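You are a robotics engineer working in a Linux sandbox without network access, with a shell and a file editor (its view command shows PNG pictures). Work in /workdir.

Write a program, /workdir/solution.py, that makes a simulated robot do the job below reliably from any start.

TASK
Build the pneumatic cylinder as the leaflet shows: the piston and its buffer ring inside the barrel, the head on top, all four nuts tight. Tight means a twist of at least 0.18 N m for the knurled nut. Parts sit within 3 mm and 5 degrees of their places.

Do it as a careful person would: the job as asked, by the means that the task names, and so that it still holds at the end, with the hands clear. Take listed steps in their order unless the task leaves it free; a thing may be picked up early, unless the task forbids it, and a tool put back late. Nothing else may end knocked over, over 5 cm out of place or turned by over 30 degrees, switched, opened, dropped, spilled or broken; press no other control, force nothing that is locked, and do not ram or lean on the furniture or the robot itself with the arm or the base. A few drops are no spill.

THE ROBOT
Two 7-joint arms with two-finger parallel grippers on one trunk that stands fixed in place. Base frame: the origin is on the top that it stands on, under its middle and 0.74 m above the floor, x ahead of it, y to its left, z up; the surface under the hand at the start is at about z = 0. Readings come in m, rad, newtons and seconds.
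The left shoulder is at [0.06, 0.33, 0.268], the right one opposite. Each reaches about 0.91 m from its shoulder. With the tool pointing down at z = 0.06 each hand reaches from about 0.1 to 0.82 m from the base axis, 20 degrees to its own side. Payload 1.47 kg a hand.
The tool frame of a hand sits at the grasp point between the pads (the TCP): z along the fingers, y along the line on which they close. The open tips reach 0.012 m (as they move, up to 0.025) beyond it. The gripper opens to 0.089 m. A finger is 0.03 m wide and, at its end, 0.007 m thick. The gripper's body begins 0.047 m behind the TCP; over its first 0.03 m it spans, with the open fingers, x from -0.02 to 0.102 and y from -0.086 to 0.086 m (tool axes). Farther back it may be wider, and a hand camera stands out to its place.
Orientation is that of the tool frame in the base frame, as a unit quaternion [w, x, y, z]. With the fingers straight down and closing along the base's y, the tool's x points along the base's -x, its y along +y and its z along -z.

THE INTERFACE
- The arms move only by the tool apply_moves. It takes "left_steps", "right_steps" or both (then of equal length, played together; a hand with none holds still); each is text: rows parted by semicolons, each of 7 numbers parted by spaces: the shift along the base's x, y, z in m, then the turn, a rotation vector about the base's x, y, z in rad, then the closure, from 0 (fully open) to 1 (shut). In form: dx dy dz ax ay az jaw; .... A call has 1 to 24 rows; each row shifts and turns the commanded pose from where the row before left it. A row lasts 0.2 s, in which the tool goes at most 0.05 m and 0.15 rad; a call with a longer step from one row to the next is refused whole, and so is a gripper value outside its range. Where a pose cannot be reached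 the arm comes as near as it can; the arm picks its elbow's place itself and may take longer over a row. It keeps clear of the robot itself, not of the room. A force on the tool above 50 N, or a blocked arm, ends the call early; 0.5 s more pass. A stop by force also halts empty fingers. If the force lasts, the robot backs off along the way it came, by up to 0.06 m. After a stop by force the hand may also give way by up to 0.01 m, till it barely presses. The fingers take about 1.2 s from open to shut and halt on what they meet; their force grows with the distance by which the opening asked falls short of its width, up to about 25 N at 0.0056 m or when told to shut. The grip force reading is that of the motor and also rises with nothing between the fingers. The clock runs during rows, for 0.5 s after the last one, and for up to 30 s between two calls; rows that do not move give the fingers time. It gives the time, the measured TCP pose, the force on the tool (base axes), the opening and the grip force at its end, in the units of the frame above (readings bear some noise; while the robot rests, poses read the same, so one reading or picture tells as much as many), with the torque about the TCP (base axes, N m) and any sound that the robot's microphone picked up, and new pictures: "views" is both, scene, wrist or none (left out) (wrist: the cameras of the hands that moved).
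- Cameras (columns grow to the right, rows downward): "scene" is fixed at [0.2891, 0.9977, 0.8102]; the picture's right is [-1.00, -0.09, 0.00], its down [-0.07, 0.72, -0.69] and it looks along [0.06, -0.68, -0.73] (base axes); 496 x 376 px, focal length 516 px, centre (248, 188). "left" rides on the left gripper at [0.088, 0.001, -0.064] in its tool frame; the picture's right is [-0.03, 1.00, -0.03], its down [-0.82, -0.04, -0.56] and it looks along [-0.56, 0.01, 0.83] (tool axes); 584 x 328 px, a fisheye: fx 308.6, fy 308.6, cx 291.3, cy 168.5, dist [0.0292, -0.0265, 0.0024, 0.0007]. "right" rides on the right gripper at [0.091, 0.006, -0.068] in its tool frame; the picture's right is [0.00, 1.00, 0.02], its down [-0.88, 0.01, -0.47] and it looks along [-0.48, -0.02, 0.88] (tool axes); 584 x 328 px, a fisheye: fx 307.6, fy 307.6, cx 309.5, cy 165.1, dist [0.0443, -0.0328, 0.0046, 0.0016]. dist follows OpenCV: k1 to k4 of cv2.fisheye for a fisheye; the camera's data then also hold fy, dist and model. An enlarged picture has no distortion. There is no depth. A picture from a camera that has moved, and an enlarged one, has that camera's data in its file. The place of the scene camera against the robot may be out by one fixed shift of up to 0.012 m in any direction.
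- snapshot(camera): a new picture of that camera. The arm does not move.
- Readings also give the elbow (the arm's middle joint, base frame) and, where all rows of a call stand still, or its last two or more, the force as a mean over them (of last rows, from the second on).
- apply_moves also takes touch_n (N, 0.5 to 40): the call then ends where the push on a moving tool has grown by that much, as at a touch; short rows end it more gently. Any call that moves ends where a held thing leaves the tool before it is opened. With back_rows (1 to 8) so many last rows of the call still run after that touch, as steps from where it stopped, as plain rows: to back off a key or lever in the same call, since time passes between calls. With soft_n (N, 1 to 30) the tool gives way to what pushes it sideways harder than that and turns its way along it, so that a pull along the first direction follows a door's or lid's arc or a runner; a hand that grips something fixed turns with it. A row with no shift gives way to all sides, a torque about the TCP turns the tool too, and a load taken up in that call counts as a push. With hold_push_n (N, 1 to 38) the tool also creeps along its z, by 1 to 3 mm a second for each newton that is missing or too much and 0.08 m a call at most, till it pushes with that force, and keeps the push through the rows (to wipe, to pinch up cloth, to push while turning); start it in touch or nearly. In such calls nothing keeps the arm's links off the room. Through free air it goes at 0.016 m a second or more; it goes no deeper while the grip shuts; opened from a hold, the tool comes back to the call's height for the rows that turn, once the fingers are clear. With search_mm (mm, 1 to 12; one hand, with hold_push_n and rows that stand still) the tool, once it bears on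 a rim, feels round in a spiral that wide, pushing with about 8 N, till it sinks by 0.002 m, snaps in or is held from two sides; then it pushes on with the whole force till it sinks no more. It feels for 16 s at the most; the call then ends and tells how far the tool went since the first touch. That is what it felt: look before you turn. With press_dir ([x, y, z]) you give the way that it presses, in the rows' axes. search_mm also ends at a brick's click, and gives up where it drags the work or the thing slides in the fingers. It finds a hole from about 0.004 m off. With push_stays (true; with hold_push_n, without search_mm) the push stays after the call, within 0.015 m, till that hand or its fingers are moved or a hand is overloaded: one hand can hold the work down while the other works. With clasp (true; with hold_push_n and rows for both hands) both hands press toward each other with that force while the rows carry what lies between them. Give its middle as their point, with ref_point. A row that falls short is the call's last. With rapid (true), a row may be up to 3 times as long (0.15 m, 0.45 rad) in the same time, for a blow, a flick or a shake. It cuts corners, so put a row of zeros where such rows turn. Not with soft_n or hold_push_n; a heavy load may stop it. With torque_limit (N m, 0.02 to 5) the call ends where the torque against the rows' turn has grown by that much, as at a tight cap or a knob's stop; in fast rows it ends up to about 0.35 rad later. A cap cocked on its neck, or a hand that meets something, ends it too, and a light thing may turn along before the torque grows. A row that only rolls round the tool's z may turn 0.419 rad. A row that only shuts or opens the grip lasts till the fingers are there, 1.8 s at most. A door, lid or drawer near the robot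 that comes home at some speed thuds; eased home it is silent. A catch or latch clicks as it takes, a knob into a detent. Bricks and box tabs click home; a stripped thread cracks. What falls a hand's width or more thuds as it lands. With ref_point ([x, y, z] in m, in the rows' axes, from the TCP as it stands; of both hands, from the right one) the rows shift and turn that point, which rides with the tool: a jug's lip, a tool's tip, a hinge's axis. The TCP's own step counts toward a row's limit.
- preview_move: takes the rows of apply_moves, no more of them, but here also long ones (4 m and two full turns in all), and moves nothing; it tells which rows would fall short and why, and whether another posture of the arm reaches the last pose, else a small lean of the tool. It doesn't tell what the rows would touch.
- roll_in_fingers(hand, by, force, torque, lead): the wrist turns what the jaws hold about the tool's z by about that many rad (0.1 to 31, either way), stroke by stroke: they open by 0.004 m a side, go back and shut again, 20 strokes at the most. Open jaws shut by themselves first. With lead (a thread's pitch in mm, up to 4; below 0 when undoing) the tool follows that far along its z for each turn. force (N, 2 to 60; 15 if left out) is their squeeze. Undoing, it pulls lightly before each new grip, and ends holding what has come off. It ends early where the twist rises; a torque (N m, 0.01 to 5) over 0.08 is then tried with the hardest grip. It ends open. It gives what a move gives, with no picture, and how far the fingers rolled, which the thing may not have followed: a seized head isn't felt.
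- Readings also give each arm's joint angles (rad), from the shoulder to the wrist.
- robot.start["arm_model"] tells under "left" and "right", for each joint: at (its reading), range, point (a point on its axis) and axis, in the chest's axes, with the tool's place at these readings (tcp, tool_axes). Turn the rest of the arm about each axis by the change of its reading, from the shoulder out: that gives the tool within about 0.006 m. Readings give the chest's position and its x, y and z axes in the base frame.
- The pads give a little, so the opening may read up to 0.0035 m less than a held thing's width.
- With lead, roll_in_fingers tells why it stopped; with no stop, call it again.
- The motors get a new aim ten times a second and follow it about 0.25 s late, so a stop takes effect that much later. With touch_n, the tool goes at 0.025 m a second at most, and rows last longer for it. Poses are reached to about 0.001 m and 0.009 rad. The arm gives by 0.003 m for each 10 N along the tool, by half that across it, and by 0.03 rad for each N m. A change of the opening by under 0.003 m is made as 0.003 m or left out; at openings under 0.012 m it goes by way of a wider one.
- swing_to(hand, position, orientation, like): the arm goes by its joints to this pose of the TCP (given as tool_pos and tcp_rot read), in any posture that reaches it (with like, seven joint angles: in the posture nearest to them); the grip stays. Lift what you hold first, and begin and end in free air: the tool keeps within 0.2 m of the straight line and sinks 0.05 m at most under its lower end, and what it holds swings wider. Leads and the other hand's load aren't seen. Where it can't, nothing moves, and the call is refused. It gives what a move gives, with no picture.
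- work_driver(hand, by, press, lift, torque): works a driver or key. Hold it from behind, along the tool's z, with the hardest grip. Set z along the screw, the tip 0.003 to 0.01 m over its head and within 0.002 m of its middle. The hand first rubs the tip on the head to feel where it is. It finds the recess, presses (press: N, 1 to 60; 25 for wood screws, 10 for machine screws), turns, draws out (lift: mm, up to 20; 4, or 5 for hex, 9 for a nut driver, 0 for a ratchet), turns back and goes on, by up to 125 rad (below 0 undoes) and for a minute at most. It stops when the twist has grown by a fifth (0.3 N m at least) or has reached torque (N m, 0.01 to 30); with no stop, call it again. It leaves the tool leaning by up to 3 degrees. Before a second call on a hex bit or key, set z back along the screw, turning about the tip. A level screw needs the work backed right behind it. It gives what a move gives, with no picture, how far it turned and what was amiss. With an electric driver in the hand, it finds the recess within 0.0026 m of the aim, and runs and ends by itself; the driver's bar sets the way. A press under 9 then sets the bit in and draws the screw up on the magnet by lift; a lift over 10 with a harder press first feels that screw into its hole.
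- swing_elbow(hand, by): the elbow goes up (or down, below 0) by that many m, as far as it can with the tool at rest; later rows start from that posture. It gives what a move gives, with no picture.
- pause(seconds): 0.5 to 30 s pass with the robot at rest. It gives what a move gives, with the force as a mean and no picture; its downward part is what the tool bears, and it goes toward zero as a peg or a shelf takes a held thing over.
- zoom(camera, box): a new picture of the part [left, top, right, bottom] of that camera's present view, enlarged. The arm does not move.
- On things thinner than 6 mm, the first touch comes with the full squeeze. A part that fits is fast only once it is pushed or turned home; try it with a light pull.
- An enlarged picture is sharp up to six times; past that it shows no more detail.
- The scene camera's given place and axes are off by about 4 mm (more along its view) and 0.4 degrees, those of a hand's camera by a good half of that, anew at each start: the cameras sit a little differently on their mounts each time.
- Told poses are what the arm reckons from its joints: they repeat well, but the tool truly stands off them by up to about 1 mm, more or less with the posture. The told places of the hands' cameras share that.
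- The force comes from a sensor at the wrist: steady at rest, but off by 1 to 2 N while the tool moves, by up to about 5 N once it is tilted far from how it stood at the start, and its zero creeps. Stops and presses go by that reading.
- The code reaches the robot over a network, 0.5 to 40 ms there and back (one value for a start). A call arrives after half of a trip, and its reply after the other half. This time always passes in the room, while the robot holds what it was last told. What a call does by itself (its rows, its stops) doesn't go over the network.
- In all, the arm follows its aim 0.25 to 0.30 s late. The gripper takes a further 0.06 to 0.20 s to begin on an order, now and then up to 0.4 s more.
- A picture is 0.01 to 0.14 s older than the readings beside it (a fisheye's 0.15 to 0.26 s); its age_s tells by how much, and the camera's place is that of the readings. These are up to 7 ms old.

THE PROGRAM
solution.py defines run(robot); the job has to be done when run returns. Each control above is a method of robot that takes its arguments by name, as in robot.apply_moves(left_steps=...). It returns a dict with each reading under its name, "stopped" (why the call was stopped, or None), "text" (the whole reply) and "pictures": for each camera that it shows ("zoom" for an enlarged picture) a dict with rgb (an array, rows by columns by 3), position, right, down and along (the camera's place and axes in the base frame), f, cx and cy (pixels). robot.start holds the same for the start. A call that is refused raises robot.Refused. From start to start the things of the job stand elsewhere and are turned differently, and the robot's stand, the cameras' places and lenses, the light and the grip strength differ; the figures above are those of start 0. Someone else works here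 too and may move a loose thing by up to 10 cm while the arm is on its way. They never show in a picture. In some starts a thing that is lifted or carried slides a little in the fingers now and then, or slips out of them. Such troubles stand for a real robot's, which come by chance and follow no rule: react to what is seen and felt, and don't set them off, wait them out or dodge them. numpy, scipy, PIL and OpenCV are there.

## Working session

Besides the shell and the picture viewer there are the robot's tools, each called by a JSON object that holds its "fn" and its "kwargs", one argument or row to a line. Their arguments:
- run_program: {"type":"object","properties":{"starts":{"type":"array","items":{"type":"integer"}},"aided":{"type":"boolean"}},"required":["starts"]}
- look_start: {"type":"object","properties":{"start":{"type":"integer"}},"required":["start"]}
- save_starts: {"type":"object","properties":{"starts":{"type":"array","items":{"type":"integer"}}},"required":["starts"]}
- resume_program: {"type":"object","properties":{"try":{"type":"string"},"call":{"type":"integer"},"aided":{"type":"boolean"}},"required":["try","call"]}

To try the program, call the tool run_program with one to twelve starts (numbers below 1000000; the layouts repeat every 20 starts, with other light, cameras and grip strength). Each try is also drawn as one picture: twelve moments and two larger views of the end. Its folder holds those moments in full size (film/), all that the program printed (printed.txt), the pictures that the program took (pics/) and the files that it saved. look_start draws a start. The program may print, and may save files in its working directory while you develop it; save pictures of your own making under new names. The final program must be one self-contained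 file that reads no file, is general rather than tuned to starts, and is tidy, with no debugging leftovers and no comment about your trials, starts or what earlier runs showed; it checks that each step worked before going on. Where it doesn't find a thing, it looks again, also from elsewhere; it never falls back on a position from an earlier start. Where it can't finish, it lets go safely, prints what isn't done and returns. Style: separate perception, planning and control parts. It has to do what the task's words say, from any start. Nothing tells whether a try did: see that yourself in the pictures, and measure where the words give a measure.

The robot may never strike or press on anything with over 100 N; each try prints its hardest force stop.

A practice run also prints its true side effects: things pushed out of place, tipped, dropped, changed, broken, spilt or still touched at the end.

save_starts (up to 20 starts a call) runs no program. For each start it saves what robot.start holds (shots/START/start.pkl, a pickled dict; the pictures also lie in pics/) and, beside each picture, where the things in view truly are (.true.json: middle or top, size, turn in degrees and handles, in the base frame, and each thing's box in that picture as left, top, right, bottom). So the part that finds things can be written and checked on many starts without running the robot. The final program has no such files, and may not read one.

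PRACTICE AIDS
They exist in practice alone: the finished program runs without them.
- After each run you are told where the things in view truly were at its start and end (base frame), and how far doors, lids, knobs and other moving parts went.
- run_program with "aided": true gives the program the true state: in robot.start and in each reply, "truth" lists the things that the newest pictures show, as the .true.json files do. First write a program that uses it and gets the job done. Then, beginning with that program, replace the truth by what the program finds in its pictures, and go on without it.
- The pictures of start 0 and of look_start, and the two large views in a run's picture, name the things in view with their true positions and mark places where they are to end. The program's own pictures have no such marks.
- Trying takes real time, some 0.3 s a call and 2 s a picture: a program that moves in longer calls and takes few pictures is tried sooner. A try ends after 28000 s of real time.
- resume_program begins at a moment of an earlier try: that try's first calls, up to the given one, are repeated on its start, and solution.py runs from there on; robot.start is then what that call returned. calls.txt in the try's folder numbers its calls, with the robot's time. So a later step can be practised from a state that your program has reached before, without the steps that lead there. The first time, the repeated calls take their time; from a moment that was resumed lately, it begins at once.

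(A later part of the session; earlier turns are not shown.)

```bash
cd /workdir && ls dev dev/src tools runs | head -100 && wc -l dev/src/*.py && cat dev/src/a_geometry.py dev/src/b_models.py
```

```text
dev:
ba.pkl
ba.py
fing.py
layouts.pkl
load.py
meas.py
p1.py
p2.py
p3.py
p4.py
p5.py
p6.py
p7.py
p8.py
plib.py
src
stats.py
surv.py

dev/src:
a_geometry.py
b_models.py
c_vision.py
d_search.py

runs:
002_start6
003_start0
005_start0
006_start0
007_start0
008_start0
009_start0
010_start0
011_start0
012_start1
012_start6
012_start7
012_start9
013_start0
014_start100
014_start101
014_start104
014_start105
014_start108
014_start109
014_start111
014_start112
014_start114
014_start116
014_start117
014_start118

tools:
lay.py
mont.py
pk.py
tr.py
  205 dev/src/a_geometry.py
  167 dev/src/b_models.py
  239 dev/src/c_vision.py
  291 dev/src/d_search.py
  902 total
"""Builds the pneumatic cylinder: barrel, piston, buffer ring, head and four tight nuts.

The file has five parts: geometry and models, perception, planning, control, and the job.
Lengths are in metres and angles in radians, except in the part drawings (millimetres).
"""
import itertools
from functools import cached_property, lru_cache

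import cv2
import numpy as np
from scipy.spatial.transform import Rotation

# ======================================================================================
# Geometry
# ======================================================================================

MM = 1e-3
X, Y, Z = np.eye(3)


def rotation(vector):
    return cv2.Rodrigues(np.asarray(vector, float))[0]


def rotation_vector(matrix):
    return Rotation.from_matrix(matrix).as_rotvec()


def norm(vectors):
    return np.sqrt(np.square(vectors).sum(-1))


def unit(vectors):
    return vectors / np.maximum(norm(vectors), 1e-12)[..., None]


def wrap(angle, period=2 * np.pi):
    return (angle + period / 2) % period - period / 2


def bearing(vector):
    return np.arctan2(vector[..., 1], vector[..., 0])


def level(angle):
    """The horizontal unit vector with this bearing."""
    return np.stack([np.cos(angle), np.sin(angle), 0 * angle], -1)


def swing(source, target):
    """The shortest rotation that takes one unit vector to another."""
    axis = np.cross(source, target)
    return rotation(unit(axis) * np.arctan2(norm(axis), source @ target))


class Pose:
    """A rigid placement; calling it maps points from its frame to the parent frame."""

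    def __init__(self, p=(0, 0, 0), R=None):
        self.p = np.asarray(p, float)
        self.R = np.eye(3) if R is None else R

    def __call__(self, points):
        return np.asarray(points) @ self.R.T + self.p

    def __matmul__(self, other):
        return Pose(self(other.p), self.R @ other.R)

    def local(self, points):
        return (points - self.p) @ self.R

    def inverse(self):
        return Pose(-self.p @ self.R, self.R.T)

    def shifted(self, offset):
        return Pose(self.p + offset, self.R)

    def turned(self, matrix, pivot):
        return Pose(pivot + matrix @ (self.p - pivot), matrix @ self.R)

    @property
    def axis(self):
        return self.R[:, 2]


def slab_span(origin, rays, half):
    """Where rays enter and leave the space between two parallel planes."""
    inverse = 1 / np.where(abs(rays) < 1e-9, 1e-9, rays)
    return -origin * inverse - half * abs(inverse), -origin * inverse + half * abs(inverse)


def tube_span(origin, rays, radius):
    """Where rays enter and leave an endless cylinder round the z axis."""
    square = np.maximum(rays[:, 0] ** 2 + rays[:, 1] ** 2, 1e-12)
    middle = -(rays[:, :2] @ origin[:2]) / square
    spread = middle ** 2 - (origin[:2] @ origin[:2] - radius ** 2) / square
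    half = np.sign(spread) * np.sqrt(abs(spread))
    return middle - half, middle + half


class Solid:
    """A box, or a cylinder along its own z that may have a bore."""

    def __init__(self, pose, half, paint=None, is_round=False, bore=0.0):
        self.pose, self.half = pose, np.asarray(half, float)
        self.paint, self.is_round, self.bore = paint, is_round, bore

    def placed(self, pose, scale=1.0):
        return Solid(pose @ Pose(self.pose.p * scale, self.pose.R), self.half * scale,
                     self.paint, self.is_round, self.bore * scale)

    def distance(self, points):
        """Signed distance of points from the surface, with the bore filled in."""
        local = self.pose.local(points)
        if self.is_round:
            excess = np.stack([np.hypot(local[..., 0], local[..., 1]), abs(local[..., 2])], -1)
            excess = excess - self.half[1:]
        else:
            excess = abs(local) - self.half
        return norm(np.maximum(excess, 0)) + np.minimum(excess.max(-1), 0)

    def hit(self, eye, rays):
        """The rays that meet the solid, how far they go, and how much the surface faces up.

        The wall of the bore is given as facing down, since little light gets there.
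        """
        origin, rays = self.pose.local(eye), rays @ self.pose.R
        spans = [slab_span(origin[2], rays[:, 2], self.half[2])]
        if self.is_round:
            spans.append(tube_span(origin, rays, self.half[0]))
        else:
            spans += [slab_span(origin[k], rays[:, k], self.half[k]) for k in (1, 0)]
        entries, exits = np.array(spans).transpose(1, 0, 2)
        near, far = entries.max(0), exits.min(0)
        index = np.flatnonzero((near < far) & (near > 0))
        near, far, rays, face = near[index], far[index], rays[index], entries[:, index].argmax(0)
        up = self.pose.R[2]
        facing = -np.sign(rays[np.arange(len(index)), 2 - face]) * up[2 - face]
        if self.is_round:
            radial = (origin[:2] + near[:, None] * rays[:, :2]) / self.half[0]
            facing = np.where(face == 0, facing, radial @ up[:2])
        if self.bore:
            opens, closes = tube_span(origin, rays, self.bore)
            within = (opens < near) & (near < closes)
            near, facing = np.where(within, closes, near), np.where(within, -1.0, facing)
        solid = near < far
        return index[solid], near[solid], facing[solid]

    def outline(self, eye, spacing):
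        """Points along the edges and the contour as seen from the eye, with their tangents."""
        curves, lines = [], []
        if self.is_round:
            for radius, end in itertools.product(filter(None, (self.half[0], self.bore)), (-1, 1)):
                count = int(np.clip(2 * np.pi * radius / spacing, 12, 80))
                angles = np.arange(count) * 2 * np.pi / count
                curves.append((radius * level(angles) + end * self.half[2] * Z,
                               level(angles + np.pi / 2)))
            origin = self.pose.local(eye)
            if norm(origin[:2]) > self.half[0]:
                graze = np.arccos(self.half[0] / norm(origin[:2]))
                lines = [(self.half[0] * level(bearing(origin) + side * graze), 2)
                         for side in (-1, 1)]
        else:
            lines = [(np.insert(signs, k, 0) * self.half, k)
                     for k in range(3) for signs in itertools.product((-1, 1), repeat=2)]
        for middle, k in lines:
            count = int(min(2 * self.half[k] / spacing + 0.5, 40))
            along = np.tile(np.eye(3)[k], (count, 1))
            steps = (2 * np.arange(count) + 1 - count) / max(count, 1) * self.half[k]
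            curves.append((middle + along * steps[:, None], along))
        points, tangents = (np.concatenate(column) for column in zip(*curves))
        return self.pose(points), tangents @ self.pose.R.T

    def surface(self, spacing):
        """Points spread over the outer surface."""
        axes = [np.linspace(-1, 1, int(np.ceil(2 * half / spacing)) + 1) for half in self.half]
        if self.is_round:
            axes[:2] = [np.linspace(-1, 1, max(len(axes[0]), 4) | 1)] * 2
        grid = np.stack(np.meshgrid(*axes), -1).reshape(-1, 3)
        grid = grid[abs(grid).max(1) == 1]
        if self.is_round:
            grid[:, :2] = unit(grid[:, :2]) * abs(grid[:, :2]).max(1, keepdims=True)
        return self.pose(grid * self.half)


def box(xs, ys, zs, paint=None):
    """A box between the given bounds, in millimetres."""
    low, high = np.sort([xs, ys, zs]).T * MM
    return Solid(Pose((low + high) / 2), (high - low) / 2, paint)


def disc(radius, zs, paint=None, bore=0.0, at=(0, 0)):
    """An upright cylinder between two heights, in millimetres."""
    return Solid(Pose(np.array([*at, np.mean(zs)]) * MM),
                 np.array([radius, radius, np.ptp(zs) / 2]) * MM, paint, True, bore * MM)


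def strut(start, end, radius, paint=None):
    """A cylinder between two points, in metres."""
    start, end = np.asarray(start, float), np.asarray(end, float)
    axis = unit(end - start) * (1 if end[2] >= start[2] else -1)
    return Solid(Pose((start + end) / 2, swing(Z, axis)), (radius, radius, norm(end - start) / 2),
                 paint, True)


# ======================================================================================
# Models of the parts, the bench and the robot
# ======================================================================================

# A paint is a colour facing up and a colour facing sideways, as multiples of the bench's RGB.
BLUE = np.array([[0.50, 0.92, 1.35], [0.32, 0.52, 0.78]])
BRASS = np.array([[1.70, 1.38, 0.60], [0.95, 0.70, 0.32]])
RED = np.array([[1.30, 0.45, 0.40], [0.95, 0.30, 0.25]])
BLACK = np.array([[0.40, 0.40, 0.40], [0.28, 0.28, 0.28]])
METAL = np.array([[1.60, 1.52, 1.45], [0.85, 0.85, 0.85]])
BEVEL = np.array([[0.95, 0.92, 0.88], [0.85, 0.85, 0.85]])
PAPER = np.array([[1.25, 1.15, 1.08], [1.20, 1.10, 1.03]])
GLASS = np.array([[0.70, 0.88, 0.84], [0.40, 0.58, 0.53]])
GLASS_COVER = 0.4

CORNERS = np.array([(1, 1), (-1, 1), (-1, -1), (1, -1)])
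ROD_PLACES = 27.0 * CORNERS
ROD_TOP = 111.3

# The parts at nominal size, each upright with its foot at the origin.
SHAPES = {
    "base": [box((-36, 36), (-36, 36), (0, 22), BLUE),
             box((-58, 58), (-29.7, 29.7), (0, 5), METAL),
             box((-8, 8), (-55, 55), (3, 19)),
             disc(19.6, (22, 26), BEVEL), disc(17.6, (26, 28), METAL),
             *[disc(3.5, (5, 5.02), BLACK, at=place) for place in CORNERS * (48, 18)],
             *[disc(3, (22, ROD_TOP - 1), BEVEL, at=place) for place in ROD_PLACES],
             *[disc(2, (ROD_TOP - 1, ROD_TOP), METAL, at=place) for place in ROD_PLACES]],
    "barrel": [disc(24, (0, 70), GLASS, bore=20.5)],
    "piston": [disc(19.6, (0, 5), BRASS), disc(19.6, (5, 11), BLACK),
               disc(19.6, (11, 14.8), BRASS[[1, 1]]), disc(18.3, (14.8, 16), BRASS),
               disc(6, (16, 102), BEVEL), disc(4, (102, 104), METAL)],
    "ring": [disc(15, (0.6, 13.4), RED, bore=6.6)],
    "head": [disc(19.6, (0, 5)), box((-36, 36), (-36, 36), (5, 17), BLUE),
             *[disc(3.7, (17, 17.02), BLACK * 0.6, at=place) for place in ROD_PLACES],
             disc(14, (17, 30), np.array([BEVEL[0], BLUE[0] * 0.85]), bore=6.5),
             disc(13, (30, 31), METAL, bore=6.8)],
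    "nut": [disc(8, (0, 14), BLACK, bore=3.4), disc(12.8, (14, 24.6), BLACK, bore=3.6)],
    "leaflet": [box((-210, 210), (0, 192), (0, 5), PAPER),
                box((-210, 210), (0, 3), (0, 299), PAPER).placed(
                    Pose(6 * MM * Z, rotation(-np.pi / 6 * X))),
                *[box((x - 3, x + 3), (150, 192), (0, 220)) for x in (-147, 147)]],
}
# Where the parts sit in the base's frame, in the leaflet's order.
SEATS = (("barrel", (0, 0, 22)), ("piston", (0, 0, 28)), ("ring", (0, 0, 44)), ("head", (0, 0, 87)),
         *(("nut", (x, y, 104)) for x, y in ROD_PLACES))
# The bench's back rail, in the frame of the leaflet, which stands roughly parallel to it.
RAIL = [box((-900, 900), (0, 500), (0, 105)).placed(Pose(0.21 * Y, rotation(skew * Z)))
        for skew in (-0.14, 0.14)]
# The stand between the arms, and the arms' columns, in the base frame.
TRUNK = [disc(52, (0, 55)), box((-95, 75), (-32, 32), (55, 110)),
         strut((0, 0, 0.1), (-0.2, 0, 0.7), 0.028),
         *[solid for y in (330, -330) for solid in (
             disc(64, (0, 15), at=(60, y)), disc(52, (15, 190), at=(60, y)),
             box((-20, 140), (y - 72, y + 72), (-9, 1)))]]
SIDES = {"left": 1, "right": -1}
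SHOULDERS = {hand: np.array([0.06, 0.33 * side, 0.268]) for hand, side in SIDES.items()}
UPPER_ARM, FOREARM, HAND_LENGTH, WRIST_OFFSET = 0.2977, 0.351, 0.247, 0.076
FULL_GAP = 0.089


@lru_cache(None)
def drawing(kind, fitted):
    """The solids of a shape with the parts that are fitted to it, and points on their surface."""
    solids = SHAPES[kind] + [solid.placed(Pose(np.array(place) * MM))
                             for part, place in fitted for solid in SHAPES[part]]
    return solids, np.concatenate([solid.surface(0.014) for solid in solids])


class Thing:
    """One of the SHAPES at a pose and a scale; the base also lists its filled SEATS."""

    def __init__(self, kind, pose, scale, fitted=()):
        self.kind, self.pose, self.scale, self.fitted = kind, pose, scale, fitted
        self.shape, hull = drawing(kind, fitted)
        self.points = pose(hull * scale)
        self.centre = pose((hull.min(0) + hull.max(0)) / 2 * scale)
        self.radius = norm(self.points - self.centre).max()
        self.tilt = np.arccos(np.clip(pose.axis[2], -1, 1))

    def at(self, pose, scale=None):
        return Thing(self.kind, pose, scale or self.scale, self.fitted)

    def shifted(self, offset):
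        return self.at(self.pose.shifted(offset))

    def resting_on(self, height):
        return self.shifted((height - self.points[:, 2].min()) * Z)

    def point(self, x=0.0, y=0.0, z=0.0):
        """A point of the drawing, in the frame that the thing stands in."""
        return self.pose(np.array([x, y, z]) * MM * self.scale)

    def seated(self, seat):
        """The part of a seat, as it sits on this base."""
        return Thing(seat[0], Pose(self.point(*seat[1]), self.pose.R), self.scale)

    @cached_property
    def solids(self):
        return [solid.placed(self.pose, self.scale) for solid in self.shape]


def solids_of(things):
    return [solid for thing in things for solid in thing.solids]


def fingertip(gap):
    """How far the tips reach beyond the TCP; the fingers swing on parallel links."""
    return np.sqrt(0.055 ** 2 - (0.0355 - (FULL_GAP - gap) / 2) ** 2) - 0.030


def finger_solids(gap):
    """Boxes round both fingers and their links, in the tool frame."""
    tip, inner = fingertip(gap) / MM, gap / 2 / MM
    return [box((-half, half), (side * (inner + near), side * min(inner + far, 87)),
                (tip - top, tip - foot))
            for side in (1, -1) for half, near, far, top, foot in (
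                (13.5, 0, 7, 3, 0), (16.5, 0, 7, 42, 3), (9.5, 7, 12.5, 42, 4),
                (14, 1, 20, 56, 35), (13, 10, 32, 65, 44 + 0.16 * inner),
                (8, 20, 50, 95, 52 + 0.4 * inner))]


def hand_solids(gap):
    """The whole gripper with its camera and the last link of the arm, in the tool frame."""
    return finger_solids(gap) + [
        box((-25, 34), (-52, 52), (-80, -46)), box((-38, 41), (-52, 52), (-175, -80)),
        box((-57, -38), (-25, 25), (-118, -78)), disc(40, (-275, -175)),
        box((78, 114), (-20, 20), (-100, -61)), strut((0.04, 0, -0.12), (0.085, 0, -0.088), 0.008)]


def pad_solids(gap):
    """The exact outline of the fingers' ends, with their rounded corners, in the tool frame."""
    tip, inner, paint = fingertip(gap) / MM, gap / 2 / MM, BLACK[[1, 1]]
    solids = []
    for side in (1, -1):
        for half, near, far, end, corner in ((14.9, 0.3, 2.6, tip - 1.15, 3.7),
                                             (16.4, 2.6, 6.9, tip + 0.8, 6.15)):
            ys = side * (inner + near), side * (inner + far)
            solids += [box((-half, half), ys, (tip - 36, end - corner), paint),
                       box((corner - half, half - corner), ys, (tip - 36, end), paint)]
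            solids += [strut(*[np.array([x, y, end - corner]) * MM for y in ys], corner * MM, paint)
                       for x in (corner - half, half - corner)]
        solids += [box((-half, half), (side * (inner + near), side * (inner + 14)), (tip - 60, end))
                   for half, near, end in ((18, -1, tip - 28), (10, 7, tip))]
    return solids


def arm_joints(hand, places, axes):
    """Roughly where the elbow and the wrist are, for tool places and tool axes."""
    shoulder = SHOULDERS[hand]
    flange = places - HAND_LENGTH * axes
    outward = level(bearing(flange - shoulder))
    wrist = flange - WRIST_OFFSET * unit(outward - (outward * axes).sum(-1, keepdims=True) * axes)
    span = np.clip(norm(wrist - shoulder), 0.06, UPPER_ARM + FOREARM - MM)[..., None]
    line = unit(wrist - shoulder)
    along = (span ** 2 + UPPER_ARM ** 2 - FOREARM ** 2) / (2 * span)
    above = unit(np.cross(line, np.cross(Z, outward)))
    return shoulder + along * line + np.sqrt(UPPER_ARM ** 2 - along ** 2) * above, wrist


def link_solids(hand, pose):
    elbow, wrist = arm_joints(hand, pose.p, pose.axis)
    chain = [SHOULDERS[hand] - 0.1 * Z, SHOULDERS[hand], elbow, wrist, pose(-HAND_LENGTH * Z)]
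    return [strut(start - 0.04 * unit(end - start), end + 0.04 * unit(end - start), radius)
            for start, end, radius in zip(chain, chain[1:], (0.085, 0.075, 0.07, 0.05))]
```

```bash
cd /workdir && cat dev/src/c_vision.py
```

```text
# ======================================================================================
# Perception
# ======================================================================================

# Brightness and two colour differences; colour counts for more, as shading doesn't change it.
FEATURES = np.array([[1 / 3, 1 / 3, 1 / 3], [1.2, 0, -1.2], [-0.75, 1.5, -0.75]], np.float32)
TINTS = ("blue", "red", "brass", "dark", "bright", "glass")


def ramp(values, zero, one):
    return np.clip((values - zero) / (one - zero), 0, 1)


def chroma(colour):
    """Logarithms of red over green and of blue over green."""
    red, green, blue = np.moveaxis(np.log(colour + 0.05), -1, 0)
    return red - green, blue - green


def tints(colour):
    """How well colours, relative to the bench's, fit each of the TINTS."""
    red, blue = chroma(colour)
    light = colour.mean(-1)
    grey = ramp(np.hypot(red, blue), 0.35, 0.2)
    return np.stack([
        ramp(blue - red, 0.25, 0.55),
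        ramp(red + 0.5 * np.minimum(blue, 0), 0.3, 0.55),
        ramp(-blue, 0.17, 0.35) * ramp(red, 0.0, 0.06) * ramp(red, 0.7, 0.5),
        ramp(light, 0.7, 0.5) * grey,
        ramp(light, 1.1, 1.4) * grey * 0.7,
        ramp(-red, 0.015, 0.05) * ramp(-red, 0.25, 0.15) * ramp(abs(blue + 0.02), 0.1, 0.05)
        * ramp(light, 0.45, 0.6)], -1).astype(np.float32)


def render(eye, rays, solids):
    """Depth and expected colour along rays; the colour is NaN where the paint isn't known."""
    depth, colour = np.full(len(rays), np.inf), np.ones((len(rays), 3))
    for solid in sorted(solids, key=lambda solid: solid.paint is GLASS):
        offset = solid.pose.p - eye
        clear = offset @ offset - solid.half @ solid.half
        aimed = np.flatnonzero(rays @ offset > (np.sqrt(clear) if clear > 0 else -np.inf))
        if not len(aimed):
            continue
        index, reach, facing = solid.hit(eye, rays[aimed])
        front = reach < depth[aimed[index]]
        index, reach, facing = aimed[index[front]], reach[front], facing[front, None]
        shade = np.nan
        if solid.paint is not None:
            lit, dim = solid.paint
            shade = dim + np.where(facing > 0, lit - dim, -0.5 * dim) * facing ** 2
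        if solid.paint is GLASS:
            colour[index] += GLASS_COVER * (np.maximum(shade, dim) - colour[index])
        else:
            depth[index], colour[index] = reach, shade
    return depth, colour


def sample(image, pixels):
    """Interpolated values of an image at a 2D array of pixel positions; zero outside."""
    values = cv2.remap(image, (pixels - 0.5).astype(np.float32), None, cv2.INTER_LINEAR)
    return values.reshape(pixels.shape[:2] + image.shape[2:])


class Camera:
    """A pinhole or fisheye camera whose pose has the axes right, down and along."""

    def __init__(self, data, pose):
        self.pose, self.focal = pose, data["f"]
        self.middle = np.array([data["cx"], data["cy"]])
        self.size = np.array(data["rgb"].shape[1::-1])
        self.distortion = data.get("dist")

    def bend(self, angle):
        if self.distortion is None:
            return np.tan(np.minimum(angle, 1.5))
        return angle * np.polyval([*self.distortion[::-1], 1], np.minimum(angle, 1.5) ** 2)

    def project(self, points):
        local = self.pose.local(points)
        angle = np.arctan2(norm(local[..., :2]), local[..., 2])
        return self.middle + self.focal * unit(local[..., :2]) * self.bend(angle)[..., None]

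    def rays(self, pixels):
        offset = (pixels - self.middle) / self.focal
        table = np.linspace(0, 1.4, 300)
        angle = np.interp(norm(offset), self.bend(table), table)[..., None]
        return np.concatenate([unit(offset) * np.sin(angle), np.cos(angle)], -1) @ self.pose.R.T

    def frames(self, points, border=3):
        pixels = self.project(points)
        return ((pixels > border) & (pixels < self.size - border)).all(-1)


def told_pose(data):
    left, _, right = np.linalg.svd(np.stack([data["right"], data["down"], data["along"]], 1))
    return Pose(data["position"], left @ right)


class Picture(Camera):
    """A picture, with the solids of the robot that may stand in its way."""

    def __init__(self, data, pose, robot_solids):
        super().__init__(data, pose)
        self.rgb, self.robot_solids = data["rgb"], robot_solids
        self.blurred = {}

    def open_share(self, solids, stride=4):
        """An image that is 1 where none of the solids, nor the robot, is in view, else 0."""
        columns, rows = self.size // stride
        pixels = (np.stack(np.meshgrid(np.arange(columns), np.arange(rows)), -1) + 0.5) * stride
        depth, _ = render(self.pose.p, self.rays(pixels).reshape(-1, 3), solids + self.robot_solids)
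        free = cv2.erode(np.isinf(depth).reshape(rows, columns).astype(np.float32), None)
        return cv2.resize(free, tuple(map(int, self.size)))

    @cached_property
    def colour(self):
        """The picture divided by the colour of the bench, which is its commonest grey."""
        rgb = cv2.GaussianBlur(self.rgb.astype(np.float32), (0, 0), 0.8)
        logs = np.log(rgb[::5, ::5][self.open_share([], 8)[::5, ::5] > 0.5] + 1)
        greys = logs[(np.ptp(logs, axis=1) < 0.42) & (logs.mean(1) > 4.0)]
        if len(greys) < 50:
            return rgb / 130
        spread = np.column_stack([greys.mean(1) / 0.25, np.diff(greys, axis=1) / 0.03])
        trials = spread[::len(spread) // 50]
        near = norm(spread - trials[:, None]) < 1
        coolness = 0.03 * trials[:, 1:].sum(1)
        return rgb / np.exp(greys[near[np.argmax(near.sum(1) * np.exp(10 * coolness))]].mean(0))

    @cached_property
    def tints(self):
        return tints(cv2.GaussianBlur(self.colour, (0, 0), 0.8))

    @cached_property
    def bare(self):
        """Where the picture shows the bench itself."""
        return ramp(np.hypot(*chroma(self.colour)), 0.08, 0.04) * ramp(self.colour.mean(-1), 0.4, 0.55)

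    def features(self, blur):
        if blur not in self.blurred:
            image = self.colour @ FEATURES.T
            self.blurred[blur] = cv2.GaussianBlur(image, (0, 0), blur) if blur else image
        return self.blurred[blur]


class EdgeMatch:
    """The visible edges of some solids, each matched to the nearest fitting step in a picture."""

    def __init__(self, picture, solids, others, reach):
        eye = picture.pose.p
        extent = max(norm(solid.half) for solid in solids)
        outlines = [solid.outline(eye, extent / 18) for solid in solids if solid.paint is not None]
        points, tangents = (np.concatenate(column) for column in zip(*outlines))
        across = unit(np.cross(points - eye, tangents)) * 0.15 * MM
        depth, colour = render(eye, unit(np.concatenate([points + across, points - across]) - eye),
                               solids + others + picture.robot_solids)
        steps = np.subtract(*np.split(colour, 2)) @ FEATURES.T
        keep = ((np.maximum(*np.split(depth, 2)) > norm(points - eye) - MM)
                & (norm(np.nan_to_num(steps)) > 0.08) & picture.frames(points))
        self.eye, self.points = eye, points[keep]
        self.pixel = norm(solids[0].pose.p - eye) / picture.focal
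        self.worth = np.minimum(norm(steps[keep]) / 0.4, 1)
        self.normals, self.strength = np.zeros((0, 3)), np.zeros(0)
        if keep.any():
            pixels, self.strength = self.search(picture, tangents[keep], across[keep], steps[keep],
                                                max(reach / self.pixel, 2.5))
            self.normals = unit(np.cross(picture.rays(pixels), tangents[keep]))

    def search(self, picture, tangents, across, steps, reach):
        pixels = picture.project(self.points)
        along = unit(picture.project(self.points + 0.1 * MM * tangents) - pixels)
        normal = along[:, ::-1] * (1, -1)
        normal *= np.sign(((picture.project(self.points + across) - pixels) * normal).sum(1))[:, None]
        pitch = max(reach / 10, 0.5)
        half = int(reach / pitch) + 1
        offsets = np.arange(-half - 3, half + 4) * pitch
        line = pixels[:, None] + normal[:, None] * offsets[:, None]
        image = picture.features(int(pitch))
        profile = sum(sample(image, line + along[:, None] * k * (pitch + 1)) for k in (-1, 0, 1)) / 3
        profile = (profile * (steps / np.square(steps).sum(1)[:, None])[:, None]).sum(2)
        rise = (profile[:, 6:] + profile[:, 5:-1] - profile[:, 1:-5] - profile[:, :-6]) / 2
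        before, here, after, offsets = rise[:, :-2], rise[:, 1:-1], rise[:, 2:], offsets[4:-4]
        strength = ramp(here, 0.08, 0.4) * ramp(here, 5, 3) * (here >= before) * (here > after)
        best = np.arange(len(pixels)), np.argmax(
            strength * np.sqrt(np.clip(here, 0, 1)) * np.exp(-0.5 * (offsets / reach) ** 2), 1)
        shift = (after - before)[best] / np.maximum(2 * (2 * here - before - after)[best], 1e-6)
        found = offsets[best[1]] + pitch * np.clip(shift, -0.5, 0.5)
        return pixels + normal * found[:, None], strength[best]

    @property
    def misses(self):
        return ((self.points - self.eye) * self.normals).sum(1)

    @property
    def support(self):
        return self.worth @ (self.strength * ramp(abs(self.misses) / (0.3 * MM + self.pixel), 1.6, 0.8))


def freedom(shift, turn=(0, 0, 0), grow=0.0, axes=None):
    """The expected size of a fit's shifts and turns along the axes, and of its growth."""
    matrix = np.diag([*shift, *turn, grow])
    if axes is not None:
        matrix[:3], matrix[3:6] = axes @ matrix[:3], axes @ matrix[3:6]
    return matrix


def align(shape, pose, scale, pivot, pictures, others, play, reaches):
    """Fits a shape to the edges in the pictures.

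    Gives its pose, its scale and the share of its edges that the pictures bear out.
    """
    total = np.zeros(7)
    for reach in reaches:
        solids = [solid.placed(pose, scale) for solid in shape]
        matches = [EdgeMatch(picture, solids, others, reach) for picture in pictures]
        points, normals, misses, weights, noise = (np.concatenate(column) for column in zip(*[
            (match.points, match.normals, match.misses, match.strength * match.worth,
             np.full(len(match.points), max(reach / 5, 0.4 * match.pixel))) for match in matches]))
        slopes = np.column_stack([normals, np.cross(points - pivot, normals),
                                  ((points - pose.p) * normals).sum(1)]) @ play
        change = np.zeros(7)
        for _ in range(6):
            trust = 0.3 * weights / (noise ** 2 + (misses + slopes @ change) ** 2)
            change = -np.linalg.solve(slopes.T * trust @ slopes + np.eye(7),
                                      slopes.T @ (trust * misses) + total)
        total, move = total + change, play @ change
        pose = pose.turned(rotation(move[3:6]), pivot).shifted(move[:3])
        scale, pivot = scale * (1 + move[6]), pivot + move[:3]
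    worth = sum(match.worth.sum() for match in matches)
    return pose, scale, sum(match.support for match in matches) / (worth + 5)


def refine(thing, pictures, others, play, reach=0.004, pivot=None):
    """The thing fitted to the pictures from a close guess, and how good the fit is."""
    pose, scale, quality = align(thing.shape, thing.pose, thing.scale,
                                 thing.centre if pivot is None else pivot, pictures, others, play,
                                 [*np.geomspace(reach, 0.8 * MM, 4), 0.8 * MM])
    return thing.at(pose, scale), quality
```

```bash
cd /workdir && cat dev/src/d_search.py
```

```text
def mounting(told, pictures, gap):
    """The camera's true pose on the hand, from pictures of the fingers, and how good it is."""
    pose, _, quality = align(pad_solids(gap), Pose(), 1.0, told.p, pictures, [],
                             freedom((2 * MM,) * 3, (0.003,) * 3),
                             np.array([8, 6, 4, 2, 1, 0.6, 0.6]) * MM)
    return pose.inverse() @ told, quality


def plane_grid(xs, ys, cell):
    x, y = np.meshgrid(np.arange(*xs, cell), np.arange(*ys, cell), indexing="ij")
    return np.stack([x, y, 0 * x], -1)


def find_leaflet(pictures, bench):
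    """The standing leaflet: the pose at which its board covers paper, not bench, in all views."""
    cell = 0.008
    grid = plane_grid((-0.2, 1.2), (-0.9, 0.9), cell)
    board = SHAPES["leaflet"][1]
    rungs = board.pose(np.linspace(-0.95, 0.8, 6)[:, None] * board.half[2] * Z)
    layers = np.zeros((len(rungs), *grid.shape[:2]), np.float32)
    for picture in pictures:
        red, blue = chroma(picture.colour)
        plain = ramp(np.hypot(red, blue), 0.35, 0.25) * ramp(picture.colour.mean(-1), 0.4, 0.6)
        paper = plain * (2 * ramp(red - blue, 0.03, 0.09) - 1) - ramp(-blue, 0.4, 0.6)
        paper = cv2.GaussianBlur(paper * picture.open_share([]), (0, 0), 2)
        layers += [sample(paper, picture.project(grid + (bench + z) * Z)) for z in rungs[:, 2]]
    probes = [(k, x, rung[1], weight) for k, rung in enumerate(rungs) for x, weight
              in [(-0.225, -2), (0.225, -2), *((x, 1) for x in np.linspace(-0.2, 0.2, 7))]]
    probes += [(0, x, y, weight) for x in np.linspace(-0.2, 0.2, 7)
               for y, weight in ((-0.015, -2), (0.08, 1), (0.16, 1))]
    margin = 40
    rows, columns = np.array(grid.shape[:2]) - 2 * margin

    def fit(scale):
        best = -np.inf, None
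        for yaw in np.radians(np.arange(-180, 1, 3)):
            turn, score = rotation(yaw * Z), 0
            for k, x, y, weight in probes:
                i, j = margin + np.round(turn[:2, :2] @ (x * scale, y) / cell).astype(int)
                score = score + weight * layers[k, i:i + rows, j:j + columns]
            if score.max() > best[0]:
                i, j = np.unravel_index(score.argmax(), score.shape)
                best = score.max(), Pose(grid[i + margin, j + margin] + bench * Z, turn)
        leaflet = Thing("leaflet", best[1], scale)
        for reach in (0.02, 0.01):
            leaflet, quality = refine(leaflet, pictures, [],
                                      freedom((0.01, 0.01, 0.005), (0, 0, 0.05), 0.04), reach)
        return leaflet, quality

    return max(map(fit, np.linspace(0.91, 1.09, 5)), key=lambda entry: entry[1])


# For each part: its tint, the height and radius of a patch of that tint (mm), and the
# tilts at which it can rest, with the turn after which it then looks the same (degrees).
LOOKS = {
    "base": ("blue", 18, 42, [(0, 180)]),
    "head": ("blue", 15, 42, [(0, 90), (180, 90), (90, 360), (147.5, 360)]),
    "piston": ("brass", 15, 18, [(0, 0), (99, 360)]),
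    "ring": ("red", 11, 15, [(0, 0), (90, 180)]),
    "nut": ("dark", 17, 13, [(0, 0), (180, 0), (90, 360), (70.5, 360)]),
    "barrel": ("glass", 32, 26, [(0, 0), (90, 180)]),
}
COUNTS = {kind: 4 if kind == "nut" else 1 for kind in LOOKS}
PLAUSIBLE, CERTAIN = 0.5, 0.78


def marker_height(part):
    """The height of the part's patch of tint; on a closed cylinder that is the head."""
    return 100 if SEATS[3] in part.fitted else LOOKS[part.kind][1]


def spots(part, pictures, masks, grid):
    """Places on the grid where a patch of the part's tint stands out from the bench, best first."""
    tint, _, radius, _ = LOOKS[part.kind]
    grid = grid + marker_height(part) * MM * Z
    seen, tinted, bare = sum(
        np.array([sample(mask * layer, picture.project(grid))
                  for layer in (1, picture.tints[..., TINTS.index(tint)], picture.bare)])
        for picture, mask in zip(pictures, masks))
    radius = radius * MM * part.scale / (grid[1, 0, 0] - grid[0, 0, 0])
    span = np.arange(-int(2.8 * radius), int(2.8 * radius) + 1)
    distance = np.hypot(*np.meshgrid(span, span)) / radius

    def share(layer, near, far):
        zone = ((distance >= near) & (distance < far)).astype(np.float32)
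        return cv2.filter2D(layer, -1, zone) / (cv2.filter2D(seen, -1, zone) + zone.sum() / 4)

    response = share(tinted, 0, 1) - 0.7 * share(tinted, 1.35, 1.8)
    response *= ramp(share(bare, 1.5, 2.8), 0.15, 0.4)
    peaks = (response > 0.12) & (response == cv2.dilate(response, (distance < 1.2).astype(np.uint8)))
    return grid[peaks][np.argsort(-response[peaks])]


class Patch:
    """The tints that a picture shows round a point, on a small grid of rays, to try poses on."""

    def __init__(self, picture, centre, radius, reach, others, cells=20):
        self.eye, self.cell = picture.pose.p, radius / cells
        self.slack = int(np.ceil(reach / self.cell))
        self.axes = (swing(picture.pose.axis, unit(centre - self.eye)) @ picture.pose.R)[:, :2].T
        span = np.arange(-cells - self.slack, cells + self.slack + 1) * self.cell
        points = centre + np.stack(np.meshgrid(span, span), -1) @ self.axes
        depth, colour = render(self.eye, unit(points - self.eye).reshape(-1, 3),
                               others + picture.robot_solids)
        self.inner = (slice(self.slack, self.slack + 2 * cells + 1),) * 2
        self.rays = unit(points[self.inner] - self.eye)
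        self.seen = sample(picture.tints, picture.project(points))
        unknown = np.isnan(colour[:, 0]) | (depth < norm(centre - self.eye))
        self.open = (picture.frames(points) & ~unknown.reshape(points.shape[:2])).astype(np.float32)
        self.behind = tints(np.nan_to_num(colour, nan=1.0)).reshape(self.seen.shape)
        self.baseline = self.open * (self.behind * (2 * self.seen - self.behind)).sum(-1)
        self.seen *= self.open[..., None]

    def expected(self, thing):
        _, colour = render(self.eye, self.rays.reshape(-1, 3), thing.solids)
        colour = np.nan_to_num(colour, nan=1.0).reshape(self.rays.shape)
        return tints(colour), (colour != 1).any(-1).astype(np.float32)

    def best_shift(self, thing):
        """How much of the patch the thing explains at best, and its shift across the view."""
        expected, cover = self.expected(thing)
        pairs = [(self.open, -np.square(expected).sum(-1)), (self.baseline, -cover)]
        pairs += [(self.seen[..., k], 2 * expected[..., k])
                  for k in range(len(TINTS)) if expected[..., k].any()]
        gain = sum(cv2.matchTemplate(image, template, cv2.TM_CCORR) for image, template in pairs)
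        _, best, _, place = cv2.minMaxLoc(gain)
        return best, (np.array(place) - self.slack) * self.cell @ self.axes

    def overlap(self, thing):
        """Areas of the thing's tint: seen where expected, either of the two, in view, in all."""
        expected, cover = self.expected(thing)
        k = TINTS.index(LOOKS[thing.kind][0])
        visible = expected[..., k] * self.open[self.inner]
        rim = cv2.dilate(cover, None, iterations=4) * (self.behind[self.inner][..., k] < 0.3)
        seen = self.seen[self.inner][..., k] * np.maximum(cover, rim)
        return np.sum([np.minimum(seen, visible), np.maximum(seen, visible), visible,
                       expected[..., k]], (1, 2)) + 1e-6


def tint_match(thing, pictures, others):
    """How well the thing's tint is where it should be, and how many views' worth can be seen."""
    shared, either, visible, whole = sum(
        Patch(picture, thing.centre, 1.2 * thing.radius, 0, others).overlap(thing)
        for picture in pictures)
    return shared / (either + 0.03 * whole), visible / whole * len(pictures)


def confirm(thing, pictures, others, reach=0.004, grow=0.0):
    """A resting thing fitted from a close guess, and how well edges and tints bear it out."""
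    rock = 0.02 if thing.tilt > 0.1 else 0
    play = freedom((0.005, 0.005, 0.4 * MM + 0.1 * grow), (rock, rock, 0.15), grow)
    thing, quality = refine(thing, pictures, others, play, reach)
    return thing, np.sqrt(quality * tint_match(thing, pictures, others)[0])


def recognise(part, spot, pictures, others, bench, grow=0.0):
    """The resting pose of a part near a spot that fits the pictures best, and how well."""
    best = part, 0.0
    for tilt, period in LOOKS[part.kind][3]:
        guesses = []
        for yaw in np.radians(np.arange(0, period or 1, 10 if part.radius > 0.03 else 20)):
            guess = part.at(Pose(R=rotation(yaw * Z) @ rotation(np.radians(tilt) * Y)))
            guesses.append(guess.shifted(spot - guess.point(z=marker_height(part))).resting_on(bench))
        centre = np.mean([guess.centre for guess in guesses], 0)
        radius = part.radius + norm(guesses[0].centre - centre)
        patch = Patch(pictures[0], centre, radius, 0.008 + part.radius / 4, others,
                      int(np.clip(radius / (2.5 * MM), 14, 32)))
        (_, shift), guess = max(((patch.best_shift(guess), guess) for guess in guesses),
                                key=lambda entry: entry[0][0])
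        ray = centre + shift - patch.eye
        thing, score = confirm(guess.shifted(shift - ray * shift[2] / ray[2]), pictures, others,
                               0.003 + part.radius / 20, grow)
        if score > best[1] + (0.04 if tilt and best[0].tilt < 0.1 else 0):
            best = thing, score
        if best[1] > CERTAIN:
            break
    return best


def clear_views(place, pictures, masks):
    """The few pictures that show a place best."""
    ring = place + 0.025 * level(np.arange(8) * np.pi / 4)
    merits = [sample(mask, picture.project(ring[None])).mean() ** 2 / norm(place - picture.pose.p)
              for picture, mask in zip(pictures, masks)]
    return [pictures[k] for k in np.argsort(merits)[::-1][:3] if merits[k] >= 0.4 * max(merits)]


def locate_held(thing, tool, grip_point, picture, others):
    """A held thing as it is now: it may have slid and swung between the pads."""
    play = freedom((0.004, 0.4 * MM, 0.004), (0.004, 0.12, 0.08), axes=tool.R)
    best = refine(thing, [picture], others, play, 0.002, grip_point)
    if best[1] < 0.7:
        patch = Patch(picture, thing.centre, 1.3 * thing.radius, 0.014, others, 28)
        for angle in np.radians([0, -10, 10, -22, 22]):
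            guess = thing.at(thing.pose.turned(rotation(angle * tool.R[:, 1]), grip_point))
            shift = patch.best_shift(guess)[1]
            guess = guess.shifted(shift - (shift @ tool.R[:, 1]) * tool.R[:, 1])
            fit = refine(guess, [picture], others, play, 0.003, grip_point)
            if fit[1] > best[1] + 0.03:
                best = fit
    return best


class Scene:
    """What is known of the bench: its height, the leaflet, and the parts that are not in a hand."""

    def __init__(self):
        self.bench, self.scale, self.sized = 0.0, 1.0, False
        self.leaflet = None
        self.things = []
        self.fitted = ()

    @property
    def furniture(self):
        if not self.leaflet:
            return []
        solids = self.leaflet.solids + [solid.placed(self.leaflet.pose) for solid in RAIL]
        return [Solid(solid.pose, solid.half + 0.004) for solid in solids]

    @property
    def base(self):
        return next(iter(self.of_kind("base")), None)

    def of_kind(self, kind):
        return [thing for thing in self.things if thing.kind == kind]

    def missing(self, kind):
        return COUNTS[kind] - len(self.of_kind(kind)) - [part for part, _ in self.fitted].count(kind)

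    def surroundings(self, thing=None):
        return self.furniture + solids_of(other for other in self.things if other is not thing)

    def replace(self, old, new):
        self.things = [thing for thing in self.things if thing is not old] + ([new] if new else [])
        return new

    def fit_part(self, seat):
        self.fitted += (seat,)
        self.replace(self.base, Thing("base", self.base.pose, self.scale, self.fitted))

    def gauge(self, pictures, reach):
        """Takes the bench's height and the kit's size from several views of the base."""
        base, quality = refine(self.base, pictures, self.surroundings(self.base),
                               freedom((0.005,) * 3, (0, 0, 0.05), 0.03), reach)
        if quality > PLAUSIBLE:
            self.replace(self.base, base)
            self.bench, self.scale, self.sized = base.pose.p[2], base.scale, True
            self.things = [thing.at(thing.pose, self.scale).resting_on(self.bench)
                           for thing in self.things]
        return quality > PLAUSIBLE

    def update(self, pictures):
        """Checks the known things that the pictures show, and looks for those that are missing."""
        masks = [picture.open_share(self.furniture) for picture in pictures]
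        for thing in list(self.things):
            self.replace(thing, self.recheck(thing, clear_views(thing.centre, pictures, masks)))
        for kind in COUNTS:
            if self.missing(kind):
                self.search(kind, pictures, masks)
            if self.base and not self.sized:
                self.gauge(pictures, 0.005)

    def recheck(self, thing, views):
        others = self.surroundings(thing)
        match, visible = tint_match(thing, views, others)
        if visible < 0.7 or norm(thing.centre - views[0].pose.p) > 0.6:
            return thing
        if match < 0.12:
            return None
        found, score = confirm(thing, views, others)
        if score < PLAUSIBLE + 0.1:
            found, score = recognise(thing, thing.point(z=marker_height(thing)), views, others,
                                     self.bench)
        return found if score > PLAUSIBLE else thing

    def search(self, kind, pictures, masks):
        part = Thing(kind, Pose(), self.scale, self.fitted if kind == "base" else ())
        grid = plane_grid((-0.12, 0.85), (-0.85, 0.85), 0.004) + self.bench * Z
        known = [thing for thing in self.things if LOOKS[thing.kind][0] == LOOKS[kind][0]]
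        places = [spot for spot in spots(part, pictures, masks, grid)
                  if all(norm((spot - thing.centre)[:2]) > 0.02 for thing in known)]
        finds = [recognise(part, spot, clear_views(spot, pictures, masks), self.surroundings(),
                           self.bench, 0.0 if self.sized else 0.05)
                 for spot in places[:self.missing(kind) + 3]]
        for thing, score in sorted(finds, key=lambda entry: -entry[1]):
            overlaps = any(solid.distance(thing.points).min() < -0.005
                           for solid in solids_of(self.things))
            if self.missing(kind) and not overlaps and score > PLAUSIBLE + 0.1 * (thing.tilt > 0.1):
                self.things.append(thing)
```

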